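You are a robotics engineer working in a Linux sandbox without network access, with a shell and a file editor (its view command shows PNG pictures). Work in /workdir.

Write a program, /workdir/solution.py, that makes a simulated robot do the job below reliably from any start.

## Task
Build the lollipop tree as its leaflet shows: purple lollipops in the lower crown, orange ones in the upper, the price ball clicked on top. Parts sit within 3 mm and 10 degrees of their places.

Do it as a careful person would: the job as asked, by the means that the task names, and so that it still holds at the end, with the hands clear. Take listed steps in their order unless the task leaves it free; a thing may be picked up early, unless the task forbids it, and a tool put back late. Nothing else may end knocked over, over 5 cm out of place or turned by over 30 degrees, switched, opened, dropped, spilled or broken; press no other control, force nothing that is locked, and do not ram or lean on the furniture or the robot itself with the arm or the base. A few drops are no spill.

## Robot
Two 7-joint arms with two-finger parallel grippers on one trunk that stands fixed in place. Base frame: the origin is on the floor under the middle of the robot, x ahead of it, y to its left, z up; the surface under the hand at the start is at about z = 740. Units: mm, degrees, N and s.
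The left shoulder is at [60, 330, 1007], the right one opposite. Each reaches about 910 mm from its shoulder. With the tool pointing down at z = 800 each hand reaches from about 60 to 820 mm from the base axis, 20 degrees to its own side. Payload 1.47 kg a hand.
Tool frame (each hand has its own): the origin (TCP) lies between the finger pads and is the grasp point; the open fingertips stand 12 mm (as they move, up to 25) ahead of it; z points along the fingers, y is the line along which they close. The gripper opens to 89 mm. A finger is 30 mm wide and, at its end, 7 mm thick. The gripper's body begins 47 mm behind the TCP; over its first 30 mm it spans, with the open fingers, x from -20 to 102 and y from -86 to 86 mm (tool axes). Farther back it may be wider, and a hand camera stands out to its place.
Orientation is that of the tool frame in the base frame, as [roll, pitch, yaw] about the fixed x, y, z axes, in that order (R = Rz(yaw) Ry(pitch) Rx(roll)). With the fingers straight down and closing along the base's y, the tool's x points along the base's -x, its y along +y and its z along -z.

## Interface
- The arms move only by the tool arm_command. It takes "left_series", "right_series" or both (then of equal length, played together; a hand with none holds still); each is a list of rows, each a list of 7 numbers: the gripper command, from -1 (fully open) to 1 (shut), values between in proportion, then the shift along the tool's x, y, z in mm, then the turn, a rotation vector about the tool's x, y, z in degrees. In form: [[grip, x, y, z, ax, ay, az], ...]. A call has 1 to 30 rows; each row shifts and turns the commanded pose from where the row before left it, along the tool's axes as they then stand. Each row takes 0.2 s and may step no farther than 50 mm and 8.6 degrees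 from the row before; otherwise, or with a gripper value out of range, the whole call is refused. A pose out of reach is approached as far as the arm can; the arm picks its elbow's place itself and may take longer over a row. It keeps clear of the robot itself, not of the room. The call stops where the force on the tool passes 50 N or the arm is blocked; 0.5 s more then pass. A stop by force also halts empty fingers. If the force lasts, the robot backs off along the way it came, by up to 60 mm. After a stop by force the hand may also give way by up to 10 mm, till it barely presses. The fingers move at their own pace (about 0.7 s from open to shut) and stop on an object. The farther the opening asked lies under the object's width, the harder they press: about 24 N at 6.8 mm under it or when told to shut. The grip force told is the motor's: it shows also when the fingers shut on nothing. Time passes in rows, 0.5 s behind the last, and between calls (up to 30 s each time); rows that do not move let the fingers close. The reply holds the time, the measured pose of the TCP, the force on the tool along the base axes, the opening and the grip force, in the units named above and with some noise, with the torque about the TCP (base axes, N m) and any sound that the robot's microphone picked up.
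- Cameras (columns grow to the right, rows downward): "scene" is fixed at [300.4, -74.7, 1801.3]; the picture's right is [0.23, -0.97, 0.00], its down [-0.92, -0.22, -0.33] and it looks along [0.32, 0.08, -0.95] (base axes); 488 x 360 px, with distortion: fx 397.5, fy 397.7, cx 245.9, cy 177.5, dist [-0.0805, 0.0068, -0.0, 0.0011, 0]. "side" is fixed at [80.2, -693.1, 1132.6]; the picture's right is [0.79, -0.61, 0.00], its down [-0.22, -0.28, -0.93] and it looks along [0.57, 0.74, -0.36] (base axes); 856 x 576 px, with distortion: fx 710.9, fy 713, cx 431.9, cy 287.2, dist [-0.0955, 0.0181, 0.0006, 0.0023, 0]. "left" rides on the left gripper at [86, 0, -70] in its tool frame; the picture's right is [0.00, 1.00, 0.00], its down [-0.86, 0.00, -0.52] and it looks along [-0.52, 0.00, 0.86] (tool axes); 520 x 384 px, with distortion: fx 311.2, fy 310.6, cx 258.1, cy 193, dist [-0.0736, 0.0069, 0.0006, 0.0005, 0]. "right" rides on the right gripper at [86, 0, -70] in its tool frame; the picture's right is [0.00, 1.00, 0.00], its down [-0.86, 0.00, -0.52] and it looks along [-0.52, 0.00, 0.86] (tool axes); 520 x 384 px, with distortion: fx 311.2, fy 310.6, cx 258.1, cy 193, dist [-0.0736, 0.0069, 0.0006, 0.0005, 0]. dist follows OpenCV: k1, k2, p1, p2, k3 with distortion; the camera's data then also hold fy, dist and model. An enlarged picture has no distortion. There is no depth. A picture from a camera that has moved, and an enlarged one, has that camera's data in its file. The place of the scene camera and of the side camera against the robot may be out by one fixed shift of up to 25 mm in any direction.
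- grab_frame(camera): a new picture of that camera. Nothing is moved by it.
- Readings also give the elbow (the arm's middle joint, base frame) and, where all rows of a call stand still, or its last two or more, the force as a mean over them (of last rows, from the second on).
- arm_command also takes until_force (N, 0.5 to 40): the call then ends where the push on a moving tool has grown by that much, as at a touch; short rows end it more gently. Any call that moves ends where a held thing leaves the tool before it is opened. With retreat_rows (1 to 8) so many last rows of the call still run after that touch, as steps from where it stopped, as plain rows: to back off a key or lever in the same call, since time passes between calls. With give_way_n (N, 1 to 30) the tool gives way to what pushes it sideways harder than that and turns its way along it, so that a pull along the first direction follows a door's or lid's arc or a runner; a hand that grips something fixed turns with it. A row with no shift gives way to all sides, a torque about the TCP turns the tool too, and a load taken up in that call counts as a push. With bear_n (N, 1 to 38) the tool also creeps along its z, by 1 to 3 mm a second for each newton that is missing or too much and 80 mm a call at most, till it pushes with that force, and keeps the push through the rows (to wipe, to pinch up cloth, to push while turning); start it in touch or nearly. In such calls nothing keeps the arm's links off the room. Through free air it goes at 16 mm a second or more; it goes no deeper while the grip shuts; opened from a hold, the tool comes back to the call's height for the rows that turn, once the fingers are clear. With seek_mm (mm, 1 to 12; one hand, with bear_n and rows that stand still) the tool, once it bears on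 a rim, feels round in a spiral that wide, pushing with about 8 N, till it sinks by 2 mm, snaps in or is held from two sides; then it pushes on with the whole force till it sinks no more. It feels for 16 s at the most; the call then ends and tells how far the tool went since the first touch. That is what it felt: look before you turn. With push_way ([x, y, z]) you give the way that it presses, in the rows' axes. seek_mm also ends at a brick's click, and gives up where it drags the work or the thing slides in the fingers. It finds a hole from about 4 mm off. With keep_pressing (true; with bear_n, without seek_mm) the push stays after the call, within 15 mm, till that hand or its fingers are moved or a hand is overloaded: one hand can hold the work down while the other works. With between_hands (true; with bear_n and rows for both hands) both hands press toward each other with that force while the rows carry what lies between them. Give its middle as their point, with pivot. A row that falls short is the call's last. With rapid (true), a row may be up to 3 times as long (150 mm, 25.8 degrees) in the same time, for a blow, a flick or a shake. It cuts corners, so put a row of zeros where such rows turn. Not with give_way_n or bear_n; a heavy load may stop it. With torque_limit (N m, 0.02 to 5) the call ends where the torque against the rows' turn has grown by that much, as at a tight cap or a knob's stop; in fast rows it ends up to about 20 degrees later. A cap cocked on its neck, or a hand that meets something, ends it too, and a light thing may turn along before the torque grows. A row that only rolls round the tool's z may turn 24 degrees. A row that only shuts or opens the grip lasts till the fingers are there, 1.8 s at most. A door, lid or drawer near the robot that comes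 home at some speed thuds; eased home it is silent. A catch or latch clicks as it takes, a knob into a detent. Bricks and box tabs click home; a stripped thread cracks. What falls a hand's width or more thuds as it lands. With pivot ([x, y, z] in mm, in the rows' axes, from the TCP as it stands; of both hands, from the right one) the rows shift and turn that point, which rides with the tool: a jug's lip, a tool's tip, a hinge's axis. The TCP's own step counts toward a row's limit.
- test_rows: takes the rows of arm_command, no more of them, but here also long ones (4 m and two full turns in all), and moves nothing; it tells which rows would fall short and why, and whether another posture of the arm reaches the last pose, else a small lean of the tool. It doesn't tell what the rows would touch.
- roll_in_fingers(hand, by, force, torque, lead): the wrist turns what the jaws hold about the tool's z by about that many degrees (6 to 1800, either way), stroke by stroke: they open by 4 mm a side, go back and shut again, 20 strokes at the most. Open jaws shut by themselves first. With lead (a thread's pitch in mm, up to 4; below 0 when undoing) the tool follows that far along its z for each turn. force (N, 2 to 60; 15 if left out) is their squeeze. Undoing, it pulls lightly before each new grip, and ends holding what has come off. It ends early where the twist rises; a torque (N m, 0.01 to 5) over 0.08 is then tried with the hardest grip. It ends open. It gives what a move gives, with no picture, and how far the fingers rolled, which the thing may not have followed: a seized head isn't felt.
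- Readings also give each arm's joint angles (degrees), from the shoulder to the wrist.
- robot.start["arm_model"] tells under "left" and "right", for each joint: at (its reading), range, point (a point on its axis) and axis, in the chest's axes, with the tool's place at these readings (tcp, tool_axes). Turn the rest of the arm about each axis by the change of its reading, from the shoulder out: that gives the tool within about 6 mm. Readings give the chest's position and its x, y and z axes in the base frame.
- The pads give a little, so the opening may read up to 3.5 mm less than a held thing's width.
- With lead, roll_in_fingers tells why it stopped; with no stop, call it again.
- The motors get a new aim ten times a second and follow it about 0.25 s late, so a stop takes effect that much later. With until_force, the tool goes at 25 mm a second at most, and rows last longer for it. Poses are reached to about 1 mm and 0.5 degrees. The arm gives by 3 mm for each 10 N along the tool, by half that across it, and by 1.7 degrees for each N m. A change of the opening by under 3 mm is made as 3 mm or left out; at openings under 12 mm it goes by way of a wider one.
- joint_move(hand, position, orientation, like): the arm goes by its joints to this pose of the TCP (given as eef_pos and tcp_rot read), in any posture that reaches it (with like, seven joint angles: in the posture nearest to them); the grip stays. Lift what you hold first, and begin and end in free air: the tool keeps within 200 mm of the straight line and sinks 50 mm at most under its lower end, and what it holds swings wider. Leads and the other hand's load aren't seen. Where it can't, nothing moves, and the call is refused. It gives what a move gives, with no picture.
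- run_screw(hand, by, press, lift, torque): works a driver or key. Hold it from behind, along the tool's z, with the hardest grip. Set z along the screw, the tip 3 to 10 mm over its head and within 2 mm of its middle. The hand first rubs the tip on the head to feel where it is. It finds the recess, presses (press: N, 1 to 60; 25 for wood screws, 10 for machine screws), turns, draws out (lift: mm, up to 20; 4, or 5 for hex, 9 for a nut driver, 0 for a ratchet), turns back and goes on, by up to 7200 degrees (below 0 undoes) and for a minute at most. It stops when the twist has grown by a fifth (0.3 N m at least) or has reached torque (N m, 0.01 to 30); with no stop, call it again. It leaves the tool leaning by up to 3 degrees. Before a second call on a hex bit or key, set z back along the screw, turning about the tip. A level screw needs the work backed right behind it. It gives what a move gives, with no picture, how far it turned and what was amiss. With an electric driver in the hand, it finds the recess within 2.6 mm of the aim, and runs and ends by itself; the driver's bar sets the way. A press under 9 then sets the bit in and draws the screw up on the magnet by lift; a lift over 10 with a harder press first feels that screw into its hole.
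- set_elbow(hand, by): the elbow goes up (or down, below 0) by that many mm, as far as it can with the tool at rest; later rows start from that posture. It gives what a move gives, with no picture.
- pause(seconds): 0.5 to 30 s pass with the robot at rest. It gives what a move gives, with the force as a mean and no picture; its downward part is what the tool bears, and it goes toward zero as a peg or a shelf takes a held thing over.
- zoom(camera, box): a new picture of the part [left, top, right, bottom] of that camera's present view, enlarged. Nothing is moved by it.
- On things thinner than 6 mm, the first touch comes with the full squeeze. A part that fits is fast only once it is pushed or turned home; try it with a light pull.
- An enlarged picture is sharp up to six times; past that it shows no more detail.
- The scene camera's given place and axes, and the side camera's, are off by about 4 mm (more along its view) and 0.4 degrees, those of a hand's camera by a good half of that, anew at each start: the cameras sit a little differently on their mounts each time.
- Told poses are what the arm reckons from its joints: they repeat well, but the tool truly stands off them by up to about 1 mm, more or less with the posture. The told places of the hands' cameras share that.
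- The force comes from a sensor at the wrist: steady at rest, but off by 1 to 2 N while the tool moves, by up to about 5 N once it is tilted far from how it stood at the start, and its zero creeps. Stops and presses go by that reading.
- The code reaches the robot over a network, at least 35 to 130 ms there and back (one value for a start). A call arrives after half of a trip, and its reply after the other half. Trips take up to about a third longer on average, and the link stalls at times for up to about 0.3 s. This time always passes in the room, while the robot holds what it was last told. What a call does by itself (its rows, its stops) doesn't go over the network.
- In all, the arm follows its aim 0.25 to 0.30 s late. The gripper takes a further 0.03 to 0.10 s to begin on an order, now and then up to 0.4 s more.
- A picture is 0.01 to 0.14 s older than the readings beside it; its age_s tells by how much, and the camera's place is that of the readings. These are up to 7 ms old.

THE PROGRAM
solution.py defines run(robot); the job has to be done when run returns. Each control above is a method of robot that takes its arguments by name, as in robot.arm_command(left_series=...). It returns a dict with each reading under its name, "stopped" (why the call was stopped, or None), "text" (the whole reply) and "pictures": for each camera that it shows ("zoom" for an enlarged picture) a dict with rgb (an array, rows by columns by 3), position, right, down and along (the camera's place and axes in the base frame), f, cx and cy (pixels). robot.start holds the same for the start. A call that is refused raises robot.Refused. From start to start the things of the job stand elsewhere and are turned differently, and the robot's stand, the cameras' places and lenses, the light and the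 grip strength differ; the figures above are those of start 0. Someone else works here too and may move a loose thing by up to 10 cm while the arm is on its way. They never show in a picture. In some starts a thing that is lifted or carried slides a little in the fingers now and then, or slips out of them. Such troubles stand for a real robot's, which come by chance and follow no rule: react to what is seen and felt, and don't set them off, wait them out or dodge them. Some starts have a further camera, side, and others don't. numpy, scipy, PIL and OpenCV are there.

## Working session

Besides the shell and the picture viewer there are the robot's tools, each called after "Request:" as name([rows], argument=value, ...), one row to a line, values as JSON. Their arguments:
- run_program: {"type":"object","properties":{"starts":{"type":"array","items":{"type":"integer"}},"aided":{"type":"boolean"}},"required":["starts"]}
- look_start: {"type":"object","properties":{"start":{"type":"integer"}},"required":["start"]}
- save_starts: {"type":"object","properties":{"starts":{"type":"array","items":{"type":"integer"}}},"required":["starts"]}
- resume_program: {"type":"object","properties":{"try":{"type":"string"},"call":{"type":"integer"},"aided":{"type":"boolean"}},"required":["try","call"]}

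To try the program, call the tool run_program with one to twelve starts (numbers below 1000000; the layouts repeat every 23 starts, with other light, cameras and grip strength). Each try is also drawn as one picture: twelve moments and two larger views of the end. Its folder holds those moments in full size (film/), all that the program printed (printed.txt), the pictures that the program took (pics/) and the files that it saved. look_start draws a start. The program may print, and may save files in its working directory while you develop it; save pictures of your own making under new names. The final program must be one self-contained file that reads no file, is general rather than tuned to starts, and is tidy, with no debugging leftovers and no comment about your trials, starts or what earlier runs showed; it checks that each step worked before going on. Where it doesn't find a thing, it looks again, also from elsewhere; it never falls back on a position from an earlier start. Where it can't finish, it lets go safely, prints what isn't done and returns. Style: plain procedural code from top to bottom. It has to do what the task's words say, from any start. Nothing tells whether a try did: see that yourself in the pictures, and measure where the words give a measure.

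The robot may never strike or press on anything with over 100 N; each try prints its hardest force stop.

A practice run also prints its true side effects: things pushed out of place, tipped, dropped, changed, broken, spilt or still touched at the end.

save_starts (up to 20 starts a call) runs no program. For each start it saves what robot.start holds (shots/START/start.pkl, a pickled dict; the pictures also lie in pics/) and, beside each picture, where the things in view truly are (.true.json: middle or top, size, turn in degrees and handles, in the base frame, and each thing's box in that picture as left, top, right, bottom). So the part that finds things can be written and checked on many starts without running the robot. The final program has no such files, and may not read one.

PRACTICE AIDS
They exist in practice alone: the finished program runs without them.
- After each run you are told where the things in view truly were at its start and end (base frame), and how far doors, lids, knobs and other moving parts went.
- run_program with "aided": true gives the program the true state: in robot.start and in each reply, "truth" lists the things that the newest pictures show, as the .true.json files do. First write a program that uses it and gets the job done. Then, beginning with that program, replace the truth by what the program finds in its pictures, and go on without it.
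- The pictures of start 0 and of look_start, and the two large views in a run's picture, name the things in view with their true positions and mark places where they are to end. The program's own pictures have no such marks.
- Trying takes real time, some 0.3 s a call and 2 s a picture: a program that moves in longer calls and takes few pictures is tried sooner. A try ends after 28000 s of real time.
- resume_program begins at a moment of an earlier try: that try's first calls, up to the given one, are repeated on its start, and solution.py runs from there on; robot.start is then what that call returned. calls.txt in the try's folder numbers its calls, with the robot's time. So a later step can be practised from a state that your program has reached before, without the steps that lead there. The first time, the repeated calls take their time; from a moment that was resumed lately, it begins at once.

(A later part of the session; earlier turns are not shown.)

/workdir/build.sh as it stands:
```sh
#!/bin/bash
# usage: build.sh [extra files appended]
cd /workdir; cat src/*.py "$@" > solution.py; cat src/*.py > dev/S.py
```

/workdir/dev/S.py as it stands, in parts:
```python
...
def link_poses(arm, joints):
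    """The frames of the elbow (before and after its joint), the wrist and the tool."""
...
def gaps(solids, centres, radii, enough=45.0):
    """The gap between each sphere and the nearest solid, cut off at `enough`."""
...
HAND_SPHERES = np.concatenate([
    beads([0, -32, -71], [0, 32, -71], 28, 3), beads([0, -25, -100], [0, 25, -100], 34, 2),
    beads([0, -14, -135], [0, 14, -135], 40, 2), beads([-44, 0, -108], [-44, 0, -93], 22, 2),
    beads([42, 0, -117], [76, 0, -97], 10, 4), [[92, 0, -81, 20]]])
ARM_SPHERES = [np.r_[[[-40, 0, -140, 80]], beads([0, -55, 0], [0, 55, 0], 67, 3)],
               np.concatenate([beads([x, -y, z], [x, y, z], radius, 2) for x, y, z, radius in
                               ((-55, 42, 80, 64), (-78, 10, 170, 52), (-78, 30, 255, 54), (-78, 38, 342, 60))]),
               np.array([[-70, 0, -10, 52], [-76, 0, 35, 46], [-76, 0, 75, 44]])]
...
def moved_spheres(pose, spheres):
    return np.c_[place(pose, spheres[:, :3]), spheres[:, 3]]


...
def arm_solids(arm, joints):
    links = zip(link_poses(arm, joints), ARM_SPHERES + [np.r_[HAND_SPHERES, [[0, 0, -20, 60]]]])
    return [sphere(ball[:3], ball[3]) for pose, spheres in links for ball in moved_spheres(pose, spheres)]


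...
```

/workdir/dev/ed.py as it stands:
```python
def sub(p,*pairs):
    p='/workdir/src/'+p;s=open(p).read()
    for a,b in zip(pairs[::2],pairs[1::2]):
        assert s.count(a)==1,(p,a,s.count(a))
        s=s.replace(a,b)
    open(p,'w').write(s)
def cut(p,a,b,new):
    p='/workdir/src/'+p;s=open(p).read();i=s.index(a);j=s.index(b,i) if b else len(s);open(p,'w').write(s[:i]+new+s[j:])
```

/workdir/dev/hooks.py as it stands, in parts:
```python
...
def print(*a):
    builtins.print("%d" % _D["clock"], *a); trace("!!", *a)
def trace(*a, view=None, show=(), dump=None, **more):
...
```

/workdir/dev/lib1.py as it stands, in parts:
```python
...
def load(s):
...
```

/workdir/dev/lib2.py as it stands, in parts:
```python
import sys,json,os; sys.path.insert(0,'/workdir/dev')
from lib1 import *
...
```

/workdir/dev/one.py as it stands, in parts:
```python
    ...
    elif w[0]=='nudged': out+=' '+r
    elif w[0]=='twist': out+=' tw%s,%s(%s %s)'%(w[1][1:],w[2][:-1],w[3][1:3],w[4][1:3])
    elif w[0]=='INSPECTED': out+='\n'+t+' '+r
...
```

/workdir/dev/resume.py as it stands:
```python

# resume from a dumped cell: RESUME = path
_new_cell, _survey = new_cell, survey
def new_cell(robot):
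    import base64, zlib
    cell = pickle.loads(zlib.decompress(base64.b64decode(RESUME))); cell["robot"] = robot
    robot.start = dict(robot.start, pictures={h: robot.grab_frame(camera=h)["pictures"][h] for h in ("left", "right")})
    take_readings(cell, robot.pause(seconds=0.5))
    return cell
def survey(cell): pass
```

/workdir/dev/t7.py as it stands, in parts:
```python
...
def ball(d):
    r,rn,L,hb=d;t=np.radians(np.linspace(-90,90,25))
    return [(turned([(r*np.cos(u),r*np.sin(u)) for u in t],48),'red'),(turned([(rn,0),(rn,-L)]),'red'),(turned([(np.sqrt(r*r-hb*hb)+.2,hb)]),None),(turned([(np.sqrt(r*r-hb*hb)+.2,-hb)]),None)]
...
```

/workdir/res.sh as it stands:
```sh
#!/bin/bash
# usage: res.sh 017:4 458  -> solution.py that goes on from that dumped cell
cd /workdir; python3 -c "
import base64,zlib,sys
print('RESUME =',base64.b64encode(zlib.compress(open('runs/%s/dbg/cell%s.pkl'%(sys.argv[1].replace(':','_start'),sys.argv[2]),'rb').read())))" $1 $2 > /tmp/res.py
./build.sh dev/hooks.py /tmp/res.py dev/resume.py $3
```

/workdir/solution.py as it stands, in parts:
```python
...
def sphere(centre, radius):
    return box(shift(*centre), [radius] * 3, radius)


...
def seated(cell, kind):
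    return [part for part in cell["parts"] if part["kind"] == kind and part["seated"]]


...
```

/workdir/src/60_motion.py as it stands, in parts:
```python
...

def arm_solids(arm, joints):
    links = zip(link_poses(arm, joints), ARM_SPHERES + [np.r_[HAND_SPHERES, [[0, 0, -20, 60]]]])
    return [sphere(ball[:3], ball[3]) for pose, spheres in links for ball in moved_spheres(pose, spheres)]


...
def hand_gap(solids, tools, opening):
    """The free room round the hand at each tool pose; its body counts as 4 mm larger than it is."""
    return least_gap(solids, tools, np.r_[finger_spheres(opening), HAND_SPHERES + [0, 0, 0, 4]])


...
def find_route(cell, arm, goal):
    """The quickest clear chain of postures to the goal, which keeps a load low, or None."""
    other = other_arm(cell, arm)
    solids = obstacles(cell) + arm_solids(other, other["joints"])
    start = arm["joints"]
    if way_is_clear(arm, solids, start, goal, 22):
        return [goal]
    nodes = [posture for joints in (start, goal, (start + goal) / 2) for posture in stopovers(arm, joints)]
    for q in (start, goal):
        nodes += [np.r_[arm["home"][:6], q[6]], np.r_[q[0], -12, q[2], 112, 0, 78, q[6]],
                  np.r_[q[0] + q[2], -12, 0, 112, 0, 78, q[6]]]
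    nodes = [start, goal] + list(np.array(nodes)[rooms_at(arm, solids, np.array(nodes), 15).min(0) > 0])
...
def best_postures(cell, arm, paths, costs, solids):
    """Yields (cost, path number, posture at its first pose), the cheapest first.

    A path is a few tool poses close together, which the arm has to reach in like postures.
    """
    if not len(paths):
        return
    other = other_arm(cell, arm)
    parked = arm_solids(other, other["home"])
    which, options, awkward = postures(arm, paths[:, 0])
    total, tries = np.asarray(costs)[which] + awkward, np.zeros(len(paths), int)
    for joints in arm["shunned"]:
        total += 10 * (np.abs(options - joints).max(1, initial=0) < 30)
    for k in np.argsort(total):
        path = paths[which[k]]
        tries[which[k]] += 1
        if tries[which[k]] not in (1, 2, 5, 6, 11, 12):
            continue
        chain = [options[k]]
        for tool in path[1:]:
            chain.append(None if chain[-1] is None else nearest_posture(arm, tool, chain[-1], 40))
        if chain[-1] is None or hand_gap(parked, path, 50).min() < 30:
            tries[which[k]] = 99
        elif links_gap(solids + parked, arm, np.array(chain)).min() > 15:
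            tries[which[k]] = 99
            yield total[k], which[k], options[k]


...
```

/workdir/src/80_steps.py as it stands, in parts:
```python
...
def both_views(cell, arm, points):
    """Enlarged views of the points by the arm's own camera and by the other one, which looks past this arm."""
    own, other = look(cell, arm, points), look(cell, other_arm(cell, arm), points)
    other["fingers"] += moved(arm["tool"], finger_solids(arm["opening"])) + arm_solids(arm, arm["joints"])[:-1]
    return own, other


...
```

Request:
run_program(starts=[29,30,36,40])

```text
start 29: the program crashed; ended at 374 s after 242 calls; force stops 0; side effects: lolly purple is still touched; picture: runs/029_start29/film.png
truly, at the start (base frame, mm): black tree stand middle [541.0, 53.0, 817.0], turned 85.0 degrees; wide crown middle [780.0, 446.0, 761.0], turned 60.0 degrees; lollipop middle [474.0, 408.0, 748.0], turned -11.0 degrees; lollipop middle [753.0, 220.0, 748.0], turned 163.0 degrees; lollipop middle [729.0, 338.0, 748.0], turned 100.0 degrees; lollipop middle [395.0, -68.0, 748.0], turned -6.0 degrees; lollipop middle [728.0, -150.0, 748.0], turned -1.0 degrees; narrow crown middle [687.0, 32.0, 761.0], turned -60.0 degrees; lollipop middle [699.0, 257.0, 748.0], turned 2.0 degrees; lollipop middle [626.0, 252.0, 748.0], turned 43.0 degrees; lollipop middle [602.0, -325.0, 748.0], turned -15.0 degrees; lollipop middle [657.0, -103.0, 748.0], turned -172.0 degrees; lollipop middle [370.0, -204.0, 748.0], turned 142.0 degrees; white spacer middle [437.0, 301.0, 755.0], turned -96.0 degrees; red price ball middle [606.0, -234.0, 764.0], turned 98.0 degrees; wooden lollipop rack middle [540.0, -185.0, 756.0], turned -90.0 degrees
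truly, at the end (base frame, mm): black tree stand middle [541.0, 53.0, 817.0], turned 85.0 degrees; wide crown middle [542.0, 57.0, 781.0], turned 85.0 degrees; lollipop middle [474.0, 408.0, 748.0], turned -11.0 degrees; lollipop middle [753.0, 220.0, 748.0], turned 163.0 degrees; lollipop middle [729.0, 338.0, 748.0], turned 100.0 degrees; lollipop middle [395.0, -68.0, 748.0], turned -6.0 degrees; lollipop middle [597.0, 66.0, 805.0], turned 175.0 degrees; narrow crown middle [538.0, 52.0, 853.0], turned 13.0 degrees; lollipop middle [699.0, 257.0, 748.0], turned 2.0 degrees; lollipop middle [626.0, 252.0, 748.0], turned 43.0 degrees; lollipop middle [602.0, -325.0, 748.0], turned -15.0 degrees; lollipop middle [657.0, -103.0, 748.0], turned -172.0 degrees; lollipop middle [370.0, -204.0, 748.0], turned 142.0 degrees; white spacer middle [541.0, 53.0, 817.0], turned -131.0 degrees; red price ball middle [541.0, 53.0, 906.0], turned 102.0 degrees; wooden lollipop rack middle [540.0, -185.0, 756.0], turned -90.0 degrees
184 Trying again: the narrow crown slipped out of the fingers
Traceback (most recent call last):
  File "solution.py", line 2124, in run
    do_step(cell, steps_left(cell)[0])
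    ~~~~~~~^^^^^^^^^^^^^^^^^^^^^^^^^^^
  File "solution.py", line 2062, in do_step
    if arm["load"]["kind"] != kind or not build_in(cell, arm):
                                          ~~~~~~~~^^^^^^^^^^^
  File "solution.py", line 2020, in build_in
    leave_in_seat(cell, arm, [shift(*24 * seat[:3, 2]) @ arm["aim"], hover])
    ~~~~~~~~~~~~~^^^^^^^^^^^^^^^^^^^^^^^^^^^^^^^^^^^^^^^^^^^^^^^^^^^^^^^^^^^
  File "solution.py", line 1948, in leave_in_seat
    twist = sight_twist(cell, arm, kind)
  File "solution.py", line 1877, in sight_twist
    trace(" twist", np.array([twist_of(pose) for pose, _ in found]), *[share for _, share in found], view=views, show=[(crown["kind"], found[0][0], blockers)])  # dev
    ~~~~~^^^^^^^^^^^^^^^^^^^^^^^^^^^^^^^^^^^^^^^^^^^^^^^^^^^^^^^^^^^^^^^^^^^^^^^^^^^^^^^^^^^^^^^^^^^^^^^^^^^^^^^^^^^^^^^^^^^^^^^^^^^^^^^^^^^^^^^^^^^^^^^^^^^^^^
  File "solution.py", line 2151, in trace
    vs = [dict({k: v[k] for k in ("told", "camera", "lens", "distortion", "fingers")}, colour=v["arm"]["table colour"], hand=v["arm"]["name"])
                   ~^^^
TypeError: tuple indices must be integers or slices, not str

start 30: the program crashed; ended at 278 s after 205 calls; force stops 0; side effects: lolly purple is still touched; picture: runs/029_start30/film.png
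truly, at the start (base frame, mm): black tree stand middle [493.0, 111.0, 817.0], turned -177.0 degrees; wide crown middle [716.0, 287.0, 761.0], turned -148.0 degrees; lollipop middle [406.0, 381.0, 748.0], turned 45.0 degrees; lollipop middle [656.0, 129.0, 748.0], turned 35.0 degrees; lollipop middle [406.0, 292.0, 748.0], turned 94.0 degrees; lollipop middle [652.0, -73.0, 748.0], turned 8.0 degrees; lollipop middle [793.0, -67.0, 748.0], turned -111.0 degrees; narrow crown middle [784.0, 157.0, 761.0], turned -105.0 degrees; lollipop middle [387.0, 402.0, 748.0], turned 68.0 degrees; lollipop middle [501.0, -35.0, 748.0], turned 39.0 degrees; lollipop middle [761.0, 43.0, 748.0], turned 165.0 degrees; lollipop middle [661.0, 24.0, 748.0], turned 70.0 degrees; lollipop middle [669.0, -195.0, 748.0], turned 15.0 degrees; white spacer middle [716.0, 409.0, 755.0], turned -8.0 degrees; red price ball middle [714.0, -333.0, 764.0], turned -71.0 degrees; wooden lollipop rack middle [590.0, 355.0, 756.0], turned -90.0 degrees
truly, at the end (base frame, mm): black tree stand middle [493.0, 111.0, 817.0], turned -177.0 degrees; wide crown middle [492.0, 107.0, 781.0], turned -106.0 degrees; lollipop middle [406.0, 381.0, 748.0], turned 45.0 degrees; lollipop middle [656.0, 129.0, 748.0], turned 35.0 degrees; lollipop middle [538.0, 145.0, 806.0], turned 12.0 degrees; lollipop middle [652.0, -73.0, 748.0], turned 8.0 degrees; lollipop middle [793.0, -67.0, 748.0], turned -111.0 degrees; narrow crown middle [494.0, 114.0, 853.0], turned -106.0 degrees; lollipop middle [387.0, 402.0, 748.0], turned 68.0 degrees; lollipop middle [501.0, -35.0, 748.0], turned 39.0 degrees; lollipop middle [761.0, 43.0, 748.0], turned 165.0 degrees; lollipop middle [661.0, 24.0, 748.0], turned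 70.0 degrees; lollipop middle [669.0, -195.0, 748.0], turned 15.0 degrees; white spacer middle [494.0, 111.0, 817.0], turned 110.0 degrees; red price ball middle [493.0, 111.0, 906.0], turned 127.0 degrees; wooden lollipop rack middle [590.0, 355.0, 756.0], turned -90.0 degrees
Traceback (most recent call last):
  File "solution.py", line 2124, in run
    do_step(cell, steps_left(cell)[0])
    ~~~~~~~^^^^^^^^^^^^^^^^^^^^^^^^^^^
  File "solution.py", line 2062, in do_step
    if arm["load"]["kind"] != kind or not build_in(cell, arm):
                                          ~~~~~~~~^^^^^^^^^^^
  File "solution.py", line 2020, in build_in
    leave_in_seat(cell, arm, [shift(*24 * seat[:3, 2]) @ arm["aim"], hover])
    ~~~~~~~~~~~~~^^^^^^^^^^^^^^^^^^^^^^^^^^^^^^^^^^^^^^^^^^^^^^^^^^^^^^^^^^^
  File "solution.py", line 1948, in leave_in_seat
    twist = sight_twist(cell, arm, kind)
  File "solution.py", line 1877, in sight_twist
    trace(" twist", np.array([twist_of(pose) for pose, _ in found]), *[share for _, share in found], view=views, show=[(crown["kind"], found[0][0], blockers)])  # dev
    ~~~~~^^^^^^^^^^^^^^^^^^^^^^^^^^^^^^^^^^^^^^^^^^^^^^^^^^^^^^^^^^^^^^^^^^^^^^^^^^^^^^^^^^^^^^^^^^^^^^^^^^^^^^^^^^^^^^^^^^^^^^^^^^^^^^^^^^^^^^^^^^^^^^^^^^^^^^
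  File "solution.py", line 2151, in trace
    vs = [dict({k: v[k] for k in ("told", "camera", "lens", "distortion", "fingers")}, colour=v["arm"]["table colour"], hand=v["arm"]["name"])
                   ~^^^
TypeError: tuple indices must be integers or slices, not str

start 36: the program crashed; ended at 300 s after 229 calls; force stops 0; side effects: lolly purple is still touched; picture: runs/029_start36/film.png
truly, at the start (base frame, mm): black tree stand middle [542.0, -15.0, 817.0], turned -179.0 degrees; wide crown middle [736.0, 255.0, 761.0], turned 65.0 degrees; lollipop middle [473.0, 153.0, 748.0], turned -114.0 degrees; lollipop middle [549.0, 431.0, 748.0], turned -49.0 degrees; lollipop middle [510.0, 237.0, 748.0], turned 179.0 degrees; lollipop middle [459.0, -276.0, 748.0], turned -11.0 degrees; lollipop middle [697.0, -48.0, 748.0], turned -81.0 degrees; narrow crown middle [744.0, -179.0, 761.0], turned 86.0 degrees; lollipop middle [712.0, 41.0, 748.0], turned 123.0 degrees; lollipop middle [695.0, 116.0, 748.0], turned -153.0 degrees; lollipop middle [742.0, -85.0, 748.0], turned -31.0 degrees; lollipop middle [805.0, -367.0, 748.0], turned -163.0 degrees; lollipop middle [413.0, -89.0, 748.0], turned 36.0 degrees; white spacer middle [795.0, 35.0, 755.0], turned 79.0 degrees; red price ball middle [716.0, -256.0, 764.0], turned 121.0 degrees; wooden lollipop rack middle [590.0, 255.0, 756.0], turned -90.0 degrees
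truly, at the end (base frame, mm): black tree stand middle [542.0, -15.0, 817.0], turned -179.0 degrees; wide crown middle [537.0, -15.0, 781.0], turned -179.0 degrees; lollipop middle [589.0, -47.0, 805.0], turned 146.0 degrees; lollipop middle [549.0, 431.0, 748.0], turned -49.0 degrees; lollipop middle [510.0, 237.0, 748.0], turned 179.0 degrees; lollipop middle [459.0, -276.0, 748.0], turned -11.0 degrees; lollipop middle [697.0, -48.0, 748.0], turned -81.0 degrees; narrow crown middle [543.0, -17.0, 853.0], turned 109.0 degrees; lollipop middle [712.0, 41.0, 748.0], turned 123.0 degrees; lollipop middle [695.0, 116.0, 748.0], turned -153.0 degrees; lollipop middle [742.0, -85.0, 748.0], turned -31.0 degrees; lollipop middle [805.0, -367.0, 748.0], turned -163.0 degrees; lollipop middle [413.0, -89.0, 748.0], turned 36.0 degrees; white spacer middle [542.0, -15.0, 817.0], turned -35.0 degrees; red price ball middle [542.0, -15.0, 906.0], turned -137.0 degrees; wooden lollipop rack middle [590.0, -235.0, 756.0], turned -90.0 degrees
141 Trying again: the fingers didn't close on the spacer
144 Trying again: the spacer isn't where it was
Traceback (most recent call last):
  File "solution.py", line 2124, in run
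    do_step(cell, steps_left(cell)[0])
    ~~~~~~~^^^^^^^^^^^^^^^^^^^^^^^^^^^
  File "solution.py", line 2062, in do_step
    if arm["load"]["kind"] != kind or not build_in(cell, arm):
                                          ~~~~~~~~^^^^^^^^^^^
  File "solution.py", line 2020, in build_in
    leave_in_seat(cell, arm, [shift(*24 * seat[:3, 2]) @ arm["aim"], hover])
    ~~~~~~~~~~~~~^^^^^^^^^^^^^^^^^^^^^^^^^^^^^^^^^^^^^^^^^^^^^^^^^^^^^^^^^^^
  File "solution.py", line 1948, in leave_in_seat
    twist = sight_twist(cell, arm, kind)
  File "solution.py", line 1877, in sight_twist
    trace(" twist", np.array([twist_of(pose) for pose, _ in found]), *[share for _, share in found], view=views, show=[(crown["kind"], found[0][0], blockers)])  # dev
    ~~~~~^^^^^^^^^^^^^^^^^^^^^^^^^^^^^^^^^^^^^^^^^^^^^^^^^^^^^^^^^^^^^^^^^^^^^^^^^^^^^^^^^^^^^^^^^^^^^^^^^^^^^^^^^^^^^^^^^^^^^^^^^^^^^^^^^^^^^^^^^^^^^^^^^^^^^^
  File "solution.py", line 2151, in trace
    vs = [dict({k: v[k] for k in ("told", "camera", "lens", "distortion", "fingers")}, colour=v["arm"]["table colour"], hand=v["arm"]["name"])
                   ~^^^
TypeError: tuple indices must be integers or slices, not str

start 40: the program crashed; ended at 286 s after 210 calls; force stops 0; side effects: lolly purple is still touched; picture: runs/029_start40/film.png
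truly, at the start (base frame, mm): black tree stand middle [668.0, 107.0, 817.0], turned -12.0 degrees; wide crown middle [375.0, 214.0, 761.0], turned -167.0 degrees; lollipop middle [751.0, 292.0, 748.0], turned 154.0 degrees; lollipop middle [506.0, 186.0, 748.0], turned -52.0 degrees; lollipop middle [801.0, 185.0, 748.0], turned 44.0 degrees; lollipop middle [473.0, 54.0, 748.0], turned 150.0 degrees; lollipop middle [903.0, -209.0, 748.0], turned -132.0 degrees; narrow crown middle [721.0, -47.0, 761.0], turned -57.0 degrees; lollipop middle [680.0, 550.0, 748.0], turned -43.0 degrees; lollipop middle [663.0, 267.0, 748.0], turned 173.0 degrees; lollipop middle [427.0, -60.0, 748.0], turned 89.0 degrees; lollipop middle [473.0, -201.0, 748.0], turned 148.0 degrees; lollipop middle [488.0, -336.0, 748.0], turned 100.0 degrees; white spacer middle [753.0, 424.0, 755.0], turned 92.0 degrees; red price ball middle [797.0, -129.0, 757.0], turned 148.0 degrees; wooden lollipop rack middle [590.0, 355.0, 756.0], turned -90.0 degrees
truly, at the end (base frame, mm): black tree stand middle [668.0, 107.0, 817.0], turned -12.0 degrees; wide crown middle [668.0, 103.0, 781.0], turned -84.0 degrees; lollipop middle [751.0, 292.0, 748.0], turned 154.0 degrees; lollipop middle [506.0, 186.0, 748.0], turned -52.0 degrees; lollipop middle [801.0, 185.0, 748.0], turned 44.0 degrees; lollipop middle [724.0, 96.0, 806.0], turned 152.0 degrees; lollipop middle [903.0, -209.0, 748.0], turned -132.0 degrees; narrow crown middle [665.0, 108.0, 853.0], turned -11.0 degrees; lollipop middle [680.0, 550.0, 748.0], turned -43.0 degrees; lollipop middle [663.0, 267.0, 748.0], turned 173.0 degrees; lollipop middle [427.0, -60.0, 748.0], turned 89.0 degrees; lollipop middle [473.0, -201.0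, 748.0], turned 148.0 degrees; lollipop middle [488.0, -336.0, 748.0], turned 100.0 degrees; white spacer middle [668.0, 107.0, 817.0], turned 132.0 degrees; red price ball middle [668.0, 107.0, 906.0], turned 32.0 degrees; lollipop tree leaflet middle [944.0, 110.0, 873.0], turned -90.0 degrees
Traceback (most recent call last):
  File "solution.py", line 2124, in run
    do_step(cell, steps_left(cell)[0])
    ~~~~~~~^^^^^^^^^^^^^^^^^^^^^^^^^^^
  File "solution.py", line 2062, in do_step
    if arm["load"]["kind"] != kind or not build_in(cell, arm):
                                          ~~~~~~~~^^^^^^^^^^^
  File "solution.py", line 2020, in build_in
    leave_in_seat(cell, arm, [shift(*24 * seat[:3, 2]) @ arm["aim"], hover])
    ~~~~~~~~~~~~~^^^^^^^^^^^^^^^^^^^^^^^^^^^^^^^^^^^^^^^^^^^^^^^^^^^^^^^^^^^
  File "solution.py", line 1948, in leave_in_seat
    twist = sight_twist(cell, arm, kind)
  File "solution.py", line 1877, in sight_twist
    trace(" twist", np.array([twist_of(pose) for pose, _ in found]), *[share for _, share in found], view=views, show=[(crown["kind"], found[0][0], blockers)])  # dev
    ~~~~~^^^^^^^^^^^^^^^^^^^^^^^^^^^^^^^^^^^^^^^^^^^^^^^^^^^^^^^^^^^^^^^^^^^^^^^^^^^^^^^^^^^^^^^^^^^^^^^^^^^^^^^^^^^^^^^^^^^^^^^^^^^^^^^^^^^^^^^^^^^^^^^^^^^^^^
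  File "solution.py", line 2151, in trace
    vs = [dict({k: v[k] for k in ("told", "camera", "lens", "distortion", "fingers")}, colour=v["arm"]["table colour"], hand=v["arm"]["name"])
                   ~^^^
TypeError: tuple indices must be integers or slices, not str
```

```bash
cd /workdir && sed -i 's/    return own, other$/    return [own, other]/' src/80_steps.py && ls runs/029_start30/dbg | grep cell | tr '\n' ' '; python3 dev/one.py 029:30; python3 dev/one.py 029:40;  python3 dev/one.py 029:29
```

```text
cell123.pkl cell149.pkl cell178.pkl cell66.pkl cell96.pkl 
71/66 wid l c0.9 [718 288] w30/42 a48 S.. out0.8 seen.84,0.1,0d
120/96 spa l c1.3 [714 407] a-36 S REF.. out1.1 seen.00,0.1,0d
163/123 nar l c1.7 [782 153] w12/24 a-8 S.. out0.3 seen.97,-0.1,0d
200/149 pri r c0.3 [ 714 -332] w35/47 a0 S.. <snap> out-0.0 seen.99,-0.2,0d
243/178 pur l c1.6 [440 293] a-68 S.. out-0.7

74/71 wid l c0.9 [379 214] w30/42 a48 S.. out1.3 seen.90,1.2,0d
125/101 spa l c1.8 [753 425] a-36 S.. out0.9 seen.00,0.3,0d
170/129 nar l c1.7 [723 -49] w12/24 a-20 S.. out1.0 seen.98,1.4,0d
210/156 pri r c1.4 [ 791 -134] w35/47 a-68 S.. <snap> out0.8 seen.00,1.0,0d
254/186 pur r c1.9 [489 83] a-68 S.. out-2.3

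68/63 wid l c1.2 [777 441] w30/42 a-36 S.. out-0.1 seen.89,0.2,0d
122/94 spa l c1.4 [436 300] a-48 S.. out-0.1 seen.00,0.1,0d
162/121 nar l c1.6 [687 27] w12/24 a4 S <stopped (left hand): the held thing left the tool; the comma> !184 crown slipped out of the fingers! seen.00,57.0,0d#33 seen.00,49.5,0d#36
195/145 nar l LAYING c4.0 [603 134] w12/24 a-152 LAID
258/163 nar l c1.6 [309 41] w12/24 a80 S.. out0.2 seen.96,0.1,0d
297/189 pri l c0.3 [ 605 -235] w35/47 a-23 S.. <snap> out0.3 seen.00,0.0,0d
337/217 pur r c1.8 [ 726 -183] a-68 S.. out-1.9
```

```bash
cd /workdir && ./res.sh 029:30 178
```

```text
(no output)
```

Request:
resume_program(try="029_start30", call=178)

```text
start 30: the program ran to its end; ended at 704 s after 406 calls; force stops 0; side effects: none; picture: runs/030_start30/film.png
truly, at the start (base frame, mm): black tree stand middle [493.0, 111.0, 817.0], turned -177.0 degrees; wide crown middle [716.0, 287.0, 761.0], turned -148.0 degrees; lollipop middle [406.0, 381.0, 748.0], turned 45.0 degrees; lollipop middle [656.0, 129.0, 748.0], turned 35.0 degrees; lollipop middle [406.0, 292.0, 748.0], turned 94.0 degrees; lollipop middle [652.0, -73.0, 748.0], turned 8.0 degrees; lollipop middle [793.0, -67.0, 748.0], turned -111.0 degrees; narrow crown middle [784.0, 157.0, 761.0], turned -105.0 degrees; lollipop middle [387.0, 402.0, 748.0], turned 68.0 degrees; lollipop middle [501.0, -35.0, 748.0], turned 39.0 degrees; lollipop middle [761.0, 43.0, 748.0], turned 165.0 degrees; lollipop middle [661.0, 24.0, 748.0], turned 70.0 degrees; lollipop middle [669.0, -195.0, 748.0], turned 15.0 degrees; white spacer middle [716.0, 409.0, 755.0], turned -8.0 degrees; red price ball middle [714.0, -333.0, 764.0], turned -71.0 degrees; wooden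 lollipop rack middle [590.0, 355.0, 756.0], turned -90.0 degrees
truly, at the end (base frame, mm): black tree stand middle [493.0, 111.0, 817.0], turned -177.0 degrees; wide crown middle [493.0, 107.0, 781.0], turned -105.0 degrees; lollipop middle [473.0, 167.0, 805.0], turned -84.0 degrees; lollipop middle [543.0, 79.0, 805.0], turned 92.0 degrees; lollipop middle [539.0, 149.0, 805.0], turned 10.0 degrees; lollipop middle [435.0, 108.0, 805.0], turned -161.0 degrees; lollipop middle [479.0, 54.0, 805.0], turned -39.0 degrees; narrow crown middle [495.0, 114.0, 853.0], turned -105.0 degrees; lollipop middle [533.0, 114.0, 883.0], turned -103.0 degrees; lollipop middle [508.0, 75.0, 883.0], turned 153.0 degrees; lollipop middle [463.0, 87.0, 883.0], turned 178.0 degrees; lollipop middle [504.0, 150.0, 883.0], turned -54.0 degrees; lollipop middle [461.0, 133.0, 883.0], turned -53.0 degrees; white spacer middle [494.0, 111.0, 817.0], turned 111.0 degrees; red price ball middle [493.0, 111.0, 906.0], turned 127.0 degrees; thick gum packet middle [591.0, -541.0, 758.0], turned 0.0 degrees
477 Trying again: the orange lollipop slipped out of the fingers
633 Trying again: the right arm finds no clear way
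687 Trying again: the orange lollipop isn't seen in its seat
703 The tree is built.
```

```bash
cd /workdir && python3 dev/one.py 030:30; grep turned runs/030_start30/trace.txt | cut -d' ' -f3- | tr '\n' ';'
```

```text
245/3 pur l c1.6 [439 293] a-67 S.. out-0.6 tw-0.3,0.0(.6 .8) seen.00,-0.3,4d
280/33 pur l c2.3 [675 99] a-75 S.. out-1.0 tw-0.5,-0.1(.6 .7) seen.96,-1.0,4d
313/61 pur l c2.2 [429 355] a-75 S.. out-1.4 tw-1.2,-1.0(.6 .8) tw-0.5,-0.2(.6 .8) seen.95,-0.6,3d
350/91 pur l c2.0 [759 -53] a45 S.. out-0.9 tw0.5,0.4(.8 .8) seen.96,-0.6,4d
382/119 pur REF r LAYING c9.0 [ 657 -105] w25/31 a-75 sk40 roll-4 LAID
422/139 pur l c1.6 [376 -85] a-68 S.. out-1.2 tw0.5,0.4(.6 .7) seen.95,-0.3,2d
457/168 ora l c1.4 [521 -62] a-68 S <stopped (left hand): the held thing left the tool; the comma> !477 lipop slipped out of the fingers!
480/184 ora l c1.9 [416 405] a-68 S.. out-0.6 tw-0.9,-0.5(.9 .9) tw-0.9,-0.4(.9 .9) tw-0.3,0.2(.0 .9) seen.00,-0.5,4d
517/217 ora l c3.9 [692 11] a-82 S.. out-0.7 tw1.7,1.0(.8 .9) tw1.0,0.5(.8 .9) tw0.3,0.1(.8 .9) seen.98,-0.6,5d
557/252 ora r c2.1 [693 -64] a-75 S.. out0.4 tw-1.0,-0.6(.8 .9) tw-1.0,-0.5(.8 .9) tw-0.9,-0.4(.8 .9) seen.99,-0.6,4d
603/288 ora r c3.5 [ 663 -159] w25/31 a-75 S REF REF REF REF REF REF REF REF REF REF REF REF REF !633 the right arm finds no clear way! S.. out-0.5 tw-0.1,0.1(.9 .9) seen.96,-0.5,3d
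650/325 ora l c5.0 [769 76] a-82 roll12 S.. out-1.1 tw0.2,-8.0(.9 .0) !687  lollipop isn't seen in its seat! seen.89,-1.0,3d tw0.4,0.6(.0 .8) tw0.4,0.6(.9 .9) seen.00,0.0,0d seen.00,-0.6,3d seen.91,-1.0,4d seen.97,-0.7,3d seen.90,-1.0,4d seen.96,-0.9,3d seen.91,-0.5,3d seen.87,-0.6,3d seen.91,-0.8,3d seen.97,-0.9,3d seen.88,-1.0,3d
695/389 INSPECTED [] !703 The tree is built.!
turned [-0.7 0.1 1.3];turned [-0.2 -0.1 1.2];turned [0.0 0.0 0.9];turned [-0.2 0.1 1.3];turned [-0.3 0.5 1.8];turned [-0.2 -0.6 1.2];turned [-0.3 -0.9 1.9];turned [-0.2 -1.1 1.7];
```

```bash
cd /workdir && awk -F/ '$1>=603 && $1<=692' runs/030_start30/trace.txt | cut -c1-200 | head -80
```

```text
603/288  anchor right narrow crown 0.82 [0.2 2.0 0.6] 0.97 #130
603/288  anchor left narrow crown 0.90 [0.9 -0.5 0.2] 1.47 #131
603/288  seat seen 0.99 [0.1 -0.0 -0.6] 3.94 #132
603/288 PLAN orange lollipop r c4.6 at [ 662 -160] w25/31 a-75 sk-0 o[ 8. 17.] roll-0
606/290  leg right [8.1 22.6 6.6 80.2 33.1 104.1 -96.0] [-0.8 -0.3 1.1 0.3 -0.2 -0.2 0.0]
608/291  leg right [18.4 36.2 -0.5 82.0 -7.7 63.1 -78.0] [-1.1 0.1 1.4 -0.3 -0.7 0.4 0.2]
608/292 confirm orange lollipop 0.97 [1.9 0.3 0.0] #133
608/292 pick r c3.5 at [ 663 -159] w25/31 a-75 sk-0 o[ 8. 17.] roll-0
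618/298 hold 0.94 [0.2 0.8 -0.2] 0.28 #134
618/298 seat 1.34 [82.8 65.0 -10.9 55.5 -70.9 113.3 123.0]
621/299  leg right [63.2 14.7 -12.9 106.9 -38.3 89.3 27.0] [-4.3 -0.3 4.8 0.0 -0.9 0.6 0.7]
621/299 REFUSED right [58.9 14.4 -8.1 106.9 -39.2 89.9 27.7] [88.6 58.3 -20.4 61.9 -65.8 110.0 120.0]
623/300  leg right [73.7 36.4 -14.3 84.4 -52.5 99.9 73.8] [0.4 -0.2 -0.4 0.3 0.1 -0.3 -0.0]
623/300 REFUSED right [74.1 36.2 -14.7 84.7 -52.4 99.6 73.8] [88.6 58.3 -20.4 61.9 -65.8 110.0 120.0]
624/301  leg right [81.3 47.3 -17.6 73.3 -59.1 104.8 96.9] [0.4 0.1 -0.6 0.1 0.2 -0.2 -0.2]
624/301 REFUSED right [81.7 47.4 -18.2 73.4 -58.9 104.6 96.7] [88.6 58.3 -20.4 61.9 -65.8 110.0 120.0]
625/302  leg right [85.1 52.9 -19.3 67.7 -62.4 107.3 108.3] [0.4 0.4 -1.0 -0.4 0.8 -0.1 -0.2]
625/302 REFUSED right [85.5 53.3 -20.3 67.3 -61.6 107.2 108.1] [88.6 58.3 -20.4 61.9 -65.8 110.0 120.0]
625/302 REFUSED right [85.5 53.3 -20.3 67.3 -61.6 107.2 108.1] [80.7 51.8 -7.4 65.2 -73.4 114.6 114.0]
625/302 REFUSED right [85.5 53.3 -20.3 67.3 -61.6 107.2 108.1] [100.4 86.7 -73.8 39.6 -15.2 105.6 93.0]
627/303  leg right [92.9 70.0 -47.1 53.5 -38.4 106.4 100.5] [-0.0 -0.2 0.4 0.2 -0.4 -0.0 0.2]
627/303 REFUSED right [92.9 69.8 -46.7 53.7 -38.8 106.4 100.7] [100.4 86.7 -73.8 39.6 -15.2 105.6 93.0]
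627/303 REFUSED right [92.9 69.8 -46.7 53.7 -38.8 106.4 100.7] [96.6 78.2 -60.3 46.7 -27.0 106.0 96.8]
627/303 REFUSED right [92.9 69.8 -46.7 53.7 -38.8 106.4 100.7] [88.6 58.3 -20.4 61.9 -65.8 110.0 120.0]
628/304  leg right [90.7 64.1 -33.6 57.8 -52.3 108.2 110.3] [-0.0 0.1 0.1 -0.1 -0.1 0.1 -0.2]
628/304 REFUSED right [90.7 64.2 -33.5 57.7 -52.4 108.3 110.1] [88.6 58.3 -20.4 61.9 -65.8 110.0 120.0]
631/305  leg right [90.7 -12.0 -33.5 112.0 0.0 78.0 110.1] [-0.9 0.0 0.8 0.2 0.1 -0.1 -0.2]
631/305 REFUSED right [89.8 -12.0 -32.7 112.2 0.1 77.9 109.9] [82.8 65.0 -10.9 55.5 -70.9 113.3 123.0]
632/306  leg right [86.3 26.5 -21.8 83.8 -35.4 95.6 116.5] [-1.3 -0.2 1.7 0.2 -0.8 0.3 0.2]
632/306 REFUSED right [85.0 26.3 -20.1 84.0 -36.2 95.9 116.7] [82.8 65.0 -10.9 55.5 -70.9 113.3 123.0]
633/307  leg right [83.9 45.7 -15.5 69.7 -53.5 104.6 119.8] [0.2 0.2 -0.5 -0.2 0.3 0.1 -0.0]
633/307 REFUSED right [84.1 45.9 -16.0 69.5 -53.2 104.7 119.8] [82.8 65.0 -10.9 55.5 -70.9 113.3 123.0]
633/307 !! Trying again: the right arm finds no clear way
633/307 seat 1.35 [67.0 23.7 8.4 120.2 -108.5 81.5 132.0]
636/308  leg right [39.4 29.8 49.1 125.4 -111.5 102.5 129.0] [1.4 -1.0 -1.7 0.1 0.6 -1.1 0.3]
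637/309  leg right [67.0 23.7 8.4 120.2 -108.5 81.5 132.0] [-1.3 -0.1 1.3 0.3 -0.5 0.2 -0.2]
637/310 hold 0.88 [0.7 -0.5 0.9] 0.11 #135
637/312  anchor right narrow crown 0.86 [2.2 1.1 0.2] 1.03 #136
637/312  anchor left narrow crown 0.92 [1.0 -0.7 0.2] 1.48 #137
637/312  sight 0.96 [0.8 -0.2 -0.9] 0.24 0.23 #138
637/312  miss [0.2 -0.3 28.4] 28.44
639/314 hold 0.88 [0.1 -0.3 -0.0] 0.05 #139
639/316  anchor right narrow crown 0.90 [2.2 1.2 0.2] 1.11 #140
639/316  anchor left narrow crown 0.93 [0.9 -0.5 0.2] 1.38 #141
639/316  sight 0.93 [0.5 -0.0 -0.7] 0.25 0.26 #142
639/316  miss [0.0 0.0 0.3] 0.26
646/318  pushed [0.1 -0.3 -0.5] [0.2 -0.1 1.0]
646/319 hold 0.91 [0.0 0.3 0.0] 0.18 #143
646/319  out -0.47
646/321  twist [-0.1 0.1] 0.90 0.92 #144
650/325  anchor right narrow crown 0.91 [2.0 1.1 0.3] 0.33 #145
650/325  anchor left narrow crown 0.93 [1.0 -0.4 0.1] 0.11 #146
650/325  seat seen 0.96 [-0.1 -0.1 -0.5] 3.44 #147
650/325 PLAN orange lollipop l c5.7 at [768  76] w25/37 a-82 sk-0 o[-8. 19.] roll12
653/326  leg right [-2.6 -10.4 14.5 114.6 -44.9 100.8 78.0] [0.8 -0.3 -0.7 0.4 -0.0 -0.3 0.1]
655/327  leg right [-54.6 -22.8 -1.9 122.4 14.2 93.7 48.0] [1.5 0.1 -1.2 -0.1 -0.4 -0.2 0.5]
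659/330  leg left [21.8 53.4 -4.1 56.2 1.7 58.7 93.0] [0.1 0.2 -0.1 -0.3 -0.1 0.2 0.0]
659/331 confirm orange lollipop 0.96 [1.0 -0.2 0.0] #148
659/331 pick l c5.0 at [769  76] w25/37 a-82 sk-0 o[-8. 19.] roll12
670/337 hold 0.97 [0.3 -0.2 0.8] 0.63 #149
670/337 seat 1.81 [72.0 53.5 -14.8 75.8 -53.6 128.3 144.0]
672/338  leg left [52.5 12.0 -6.4 81.9 -32.5 119.2 111.0] [-0.7 0.0 0.7 -0.1 0.2 0.0 0.1]
674/339  leg left [72.0 53.5 -14.8 75.8 -53.6 128.3 144.0] [-0.8 -0.2 1.4 0.0 -0.8 0.5 0.7]
674/340 hold 0.81 [-0.1 -0.4 -1.1] 0.40 #150
674/342  anchor left narrow crown 0.87 [-0.1 -0.7 -0.1] 0.63 #151
674/342  anchor right narrow crown 0.00 [0.0 0.0 0.0] 0.00 #152
674/342  anchor right wide crown 0.00 [0.0 0.0 0.0] 0.00 #153
674/342  anchor right stand 0.00 [0.0 0.0 0.0] 0.00 #154
674/342  sight 0.69 [-0.1 -0.1 -0.1] 0.06 0.01 #155
674/342  miss [0.1 -1.0 29.3] 29.27
676/344 hold 0.84 [0.4 -0.1 -0.3] 0.27 #156
676/346  anchor left narrow crown 0.94 [-0.2 -0.9 -0.1] 0.12 #157
676/346  anchor right narrow crown 0.00 [0.0 0.0 0.0] 0.00 #158
676/346  anchor right wide crown 0.00 [0.0 0.0 0.0] 0.00 #159
676/346  anchor right stand 0.00 [0.0 0.0 0.0] 0.00 #160
676/346  sight 0.86 [-0.1 -0.0 -0.0] 0.04 0.03 #161
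676/346  miss [0.0 0.1 0.4] 0.56
683/348  pushed [0.5 0.1 -1.8] [-0.9 -0.6 1.4]
683/349 hold 0.78 [0.6 0.1 -0.3] 0.11 #162
683/349  out -1.10
```

```bash
cd /workdir && ./build.sh dev/hooks.py && cd dev && python3 - <<'E'
import pickle,glob,re
import numpy as np
import S
from S import *
rows=[]
for d in sorted(glob.glob('../runs/0[23]*')):
    fs=sorted(glob.glob(d+'/dbg/cell*.pkl'),key=lambda f:int(re.findall(r'cell(\d+)',f)[0]))
    if not fs: continue
    c=pickle.load(open(fs[0],'rb'))
    J={h:c['arms'][h]['home'] for h in ('left','right')}
    for l in open(d+'/trace.txt'):
        w=l.split()
        if w[1] not in('leg','REFUSED'): continue
        a,b=[np.array(x.split(),float) for x in re.findall(r'\[(.*?)\]',l)]
        h=w[2];o='left' if h=='right' else 'right'
        if w[1]=='leg': J[h]=a+b; q=a+b
        else: q=b
        if int(w[0].split('/')[0])<80: continue
        sol=arm_solids(c['arms'][o],J[o]); arm=c['arms'][h]
        sp=[moved_spheres(p,s) for p,s in zip(link_poses(arm,q),ARM_SPHERES+[np.r_[HAND_SPHERES,[[0,0,-20,60]]]])]
        g=[gaps(sol,s[:,:3],s[:,3],200.).min() for s in sp]
        rows.append((w[1],d[8:],w[0],min(g),int(np.argmin(g)),np.abs(a-b).max(),q))
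ok=np.sort([r[3] for r in rows if r[0]=='leg']);print(len(ok),ok[:40].round())
for r in rows:
    if r[0]!='leg' and r[5]<25: print(r[1:3],round(r[3]),r[4],round(r[5]),r[6])
E
```

```text
1387 [ 24.  26.  34.  36.  36.  41.  52.  55.  57.  59.  60.  64.  68.  71.
  73.  74.  74.  74.  75.  76.  77.  79.  79.  80.  82.  83.  91.  92.
  92.  96. 101. 101. 103. 103. 104. 106. 108. 112. 113. 116.]
('023_start25', '755/467') 48 1 14 [ 83.1  49.4 -11.1  71.1 -25.2  87.  101.8]
('025_start44', '1019/257') 38 2 20 [ 93.4  19.  -16.5 106.4 -63.5  57.8  87. ]
('025_start44', '1020/258') 38 2 15 [ 93.4  19.  -16.5 106.4 -63.5  57.8  87. ]
('025_start44', '1021/259') 38 2 13 [ 93.4  19.  -16.5 106.4 -63.5  57.8  87. ]
('025_start44', '1022/260') 38 2 12 [ 93.4  19.  -16.5 106.4 -63.5  57.8  87. ]
('025_start44', '1025/262') 38 2 12 [ 93.4  19.  -16.5 106.4 -63.5  57.8  87. ]
('030_start30', '624/301') 32 1 23 [ 88.6  58.3 -20.4  61.9 -65.8 110.  120. ]
('030_start30', '625/302') 32 1 12 [ 88.6  58.3 -20.4  61.9 -65.8 110.  120. ]
('030_start30', '625/302') 32 1 13 [ 80.7  51.8  -7.4  65.2 -73.4 114.6 114. ]
('030_start30', '627/303') 65 1 14 [ 96.6  78.2 -60.3  46.7 -27.  106.   96.8]
('030_start30', '628/304') 32 1 13 [ 88.6  58.3 -20.4  61.9 -65.8 110.  120. ]
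('030_start30', '633/307') 60 1 19 [ 82.8  65.  -10.9  55.5 -70.9 113.3 123. ]
```

```bash
cd /workdir && cat > /tmp/e2.py <<'E'
import sys; sys.path.insert(0,'/workdir/dev')
from ed import *
sub('60_motion.py',
'def arm_solids(arm, joints):','def arm_solids(arm, joints, grown=0):',
'[sphere(ball[:3], ball[3]) for pose','[sphere(ball[:3], ball[3] + grown) for pose',
'arm_solids(other, other["joints"])','arm_solids(other, other["joints"], 30)',
'parked = arm_solids(other, other["home"])','parked = arm_solids(other, other["home"], 48)',
'hand_gap(parked, path, 50).min() < 30','hand_gap(parked, path, 50).min() < 0')
E
python3 /tmp/e2.py; cat > dev/sab.py <<'E'

_sight_twist = sight_twist
def sight_twist(cell, arm, kind):
    t = _sight_twist(cell, arm, kind)
    sign = 1 if (int(cell["stand"]["pose"][0, 3] / 20) + (kind[0] == "p")) % 2 else -1
    return t - 4.5 * sign if len(seated(cell, kind)) == 4 and t else t
E
./build.sh dev/hooks.py dev/sab.py; sed -i "s/w\[3\]\[1:3\],w\[4\]\[1:3\]/w[3][:3],w[4][:3]/" dev/one.py; python3 -c "import ast;ast.parse(open('solution.py').read())"
```

```text
(no output)
```

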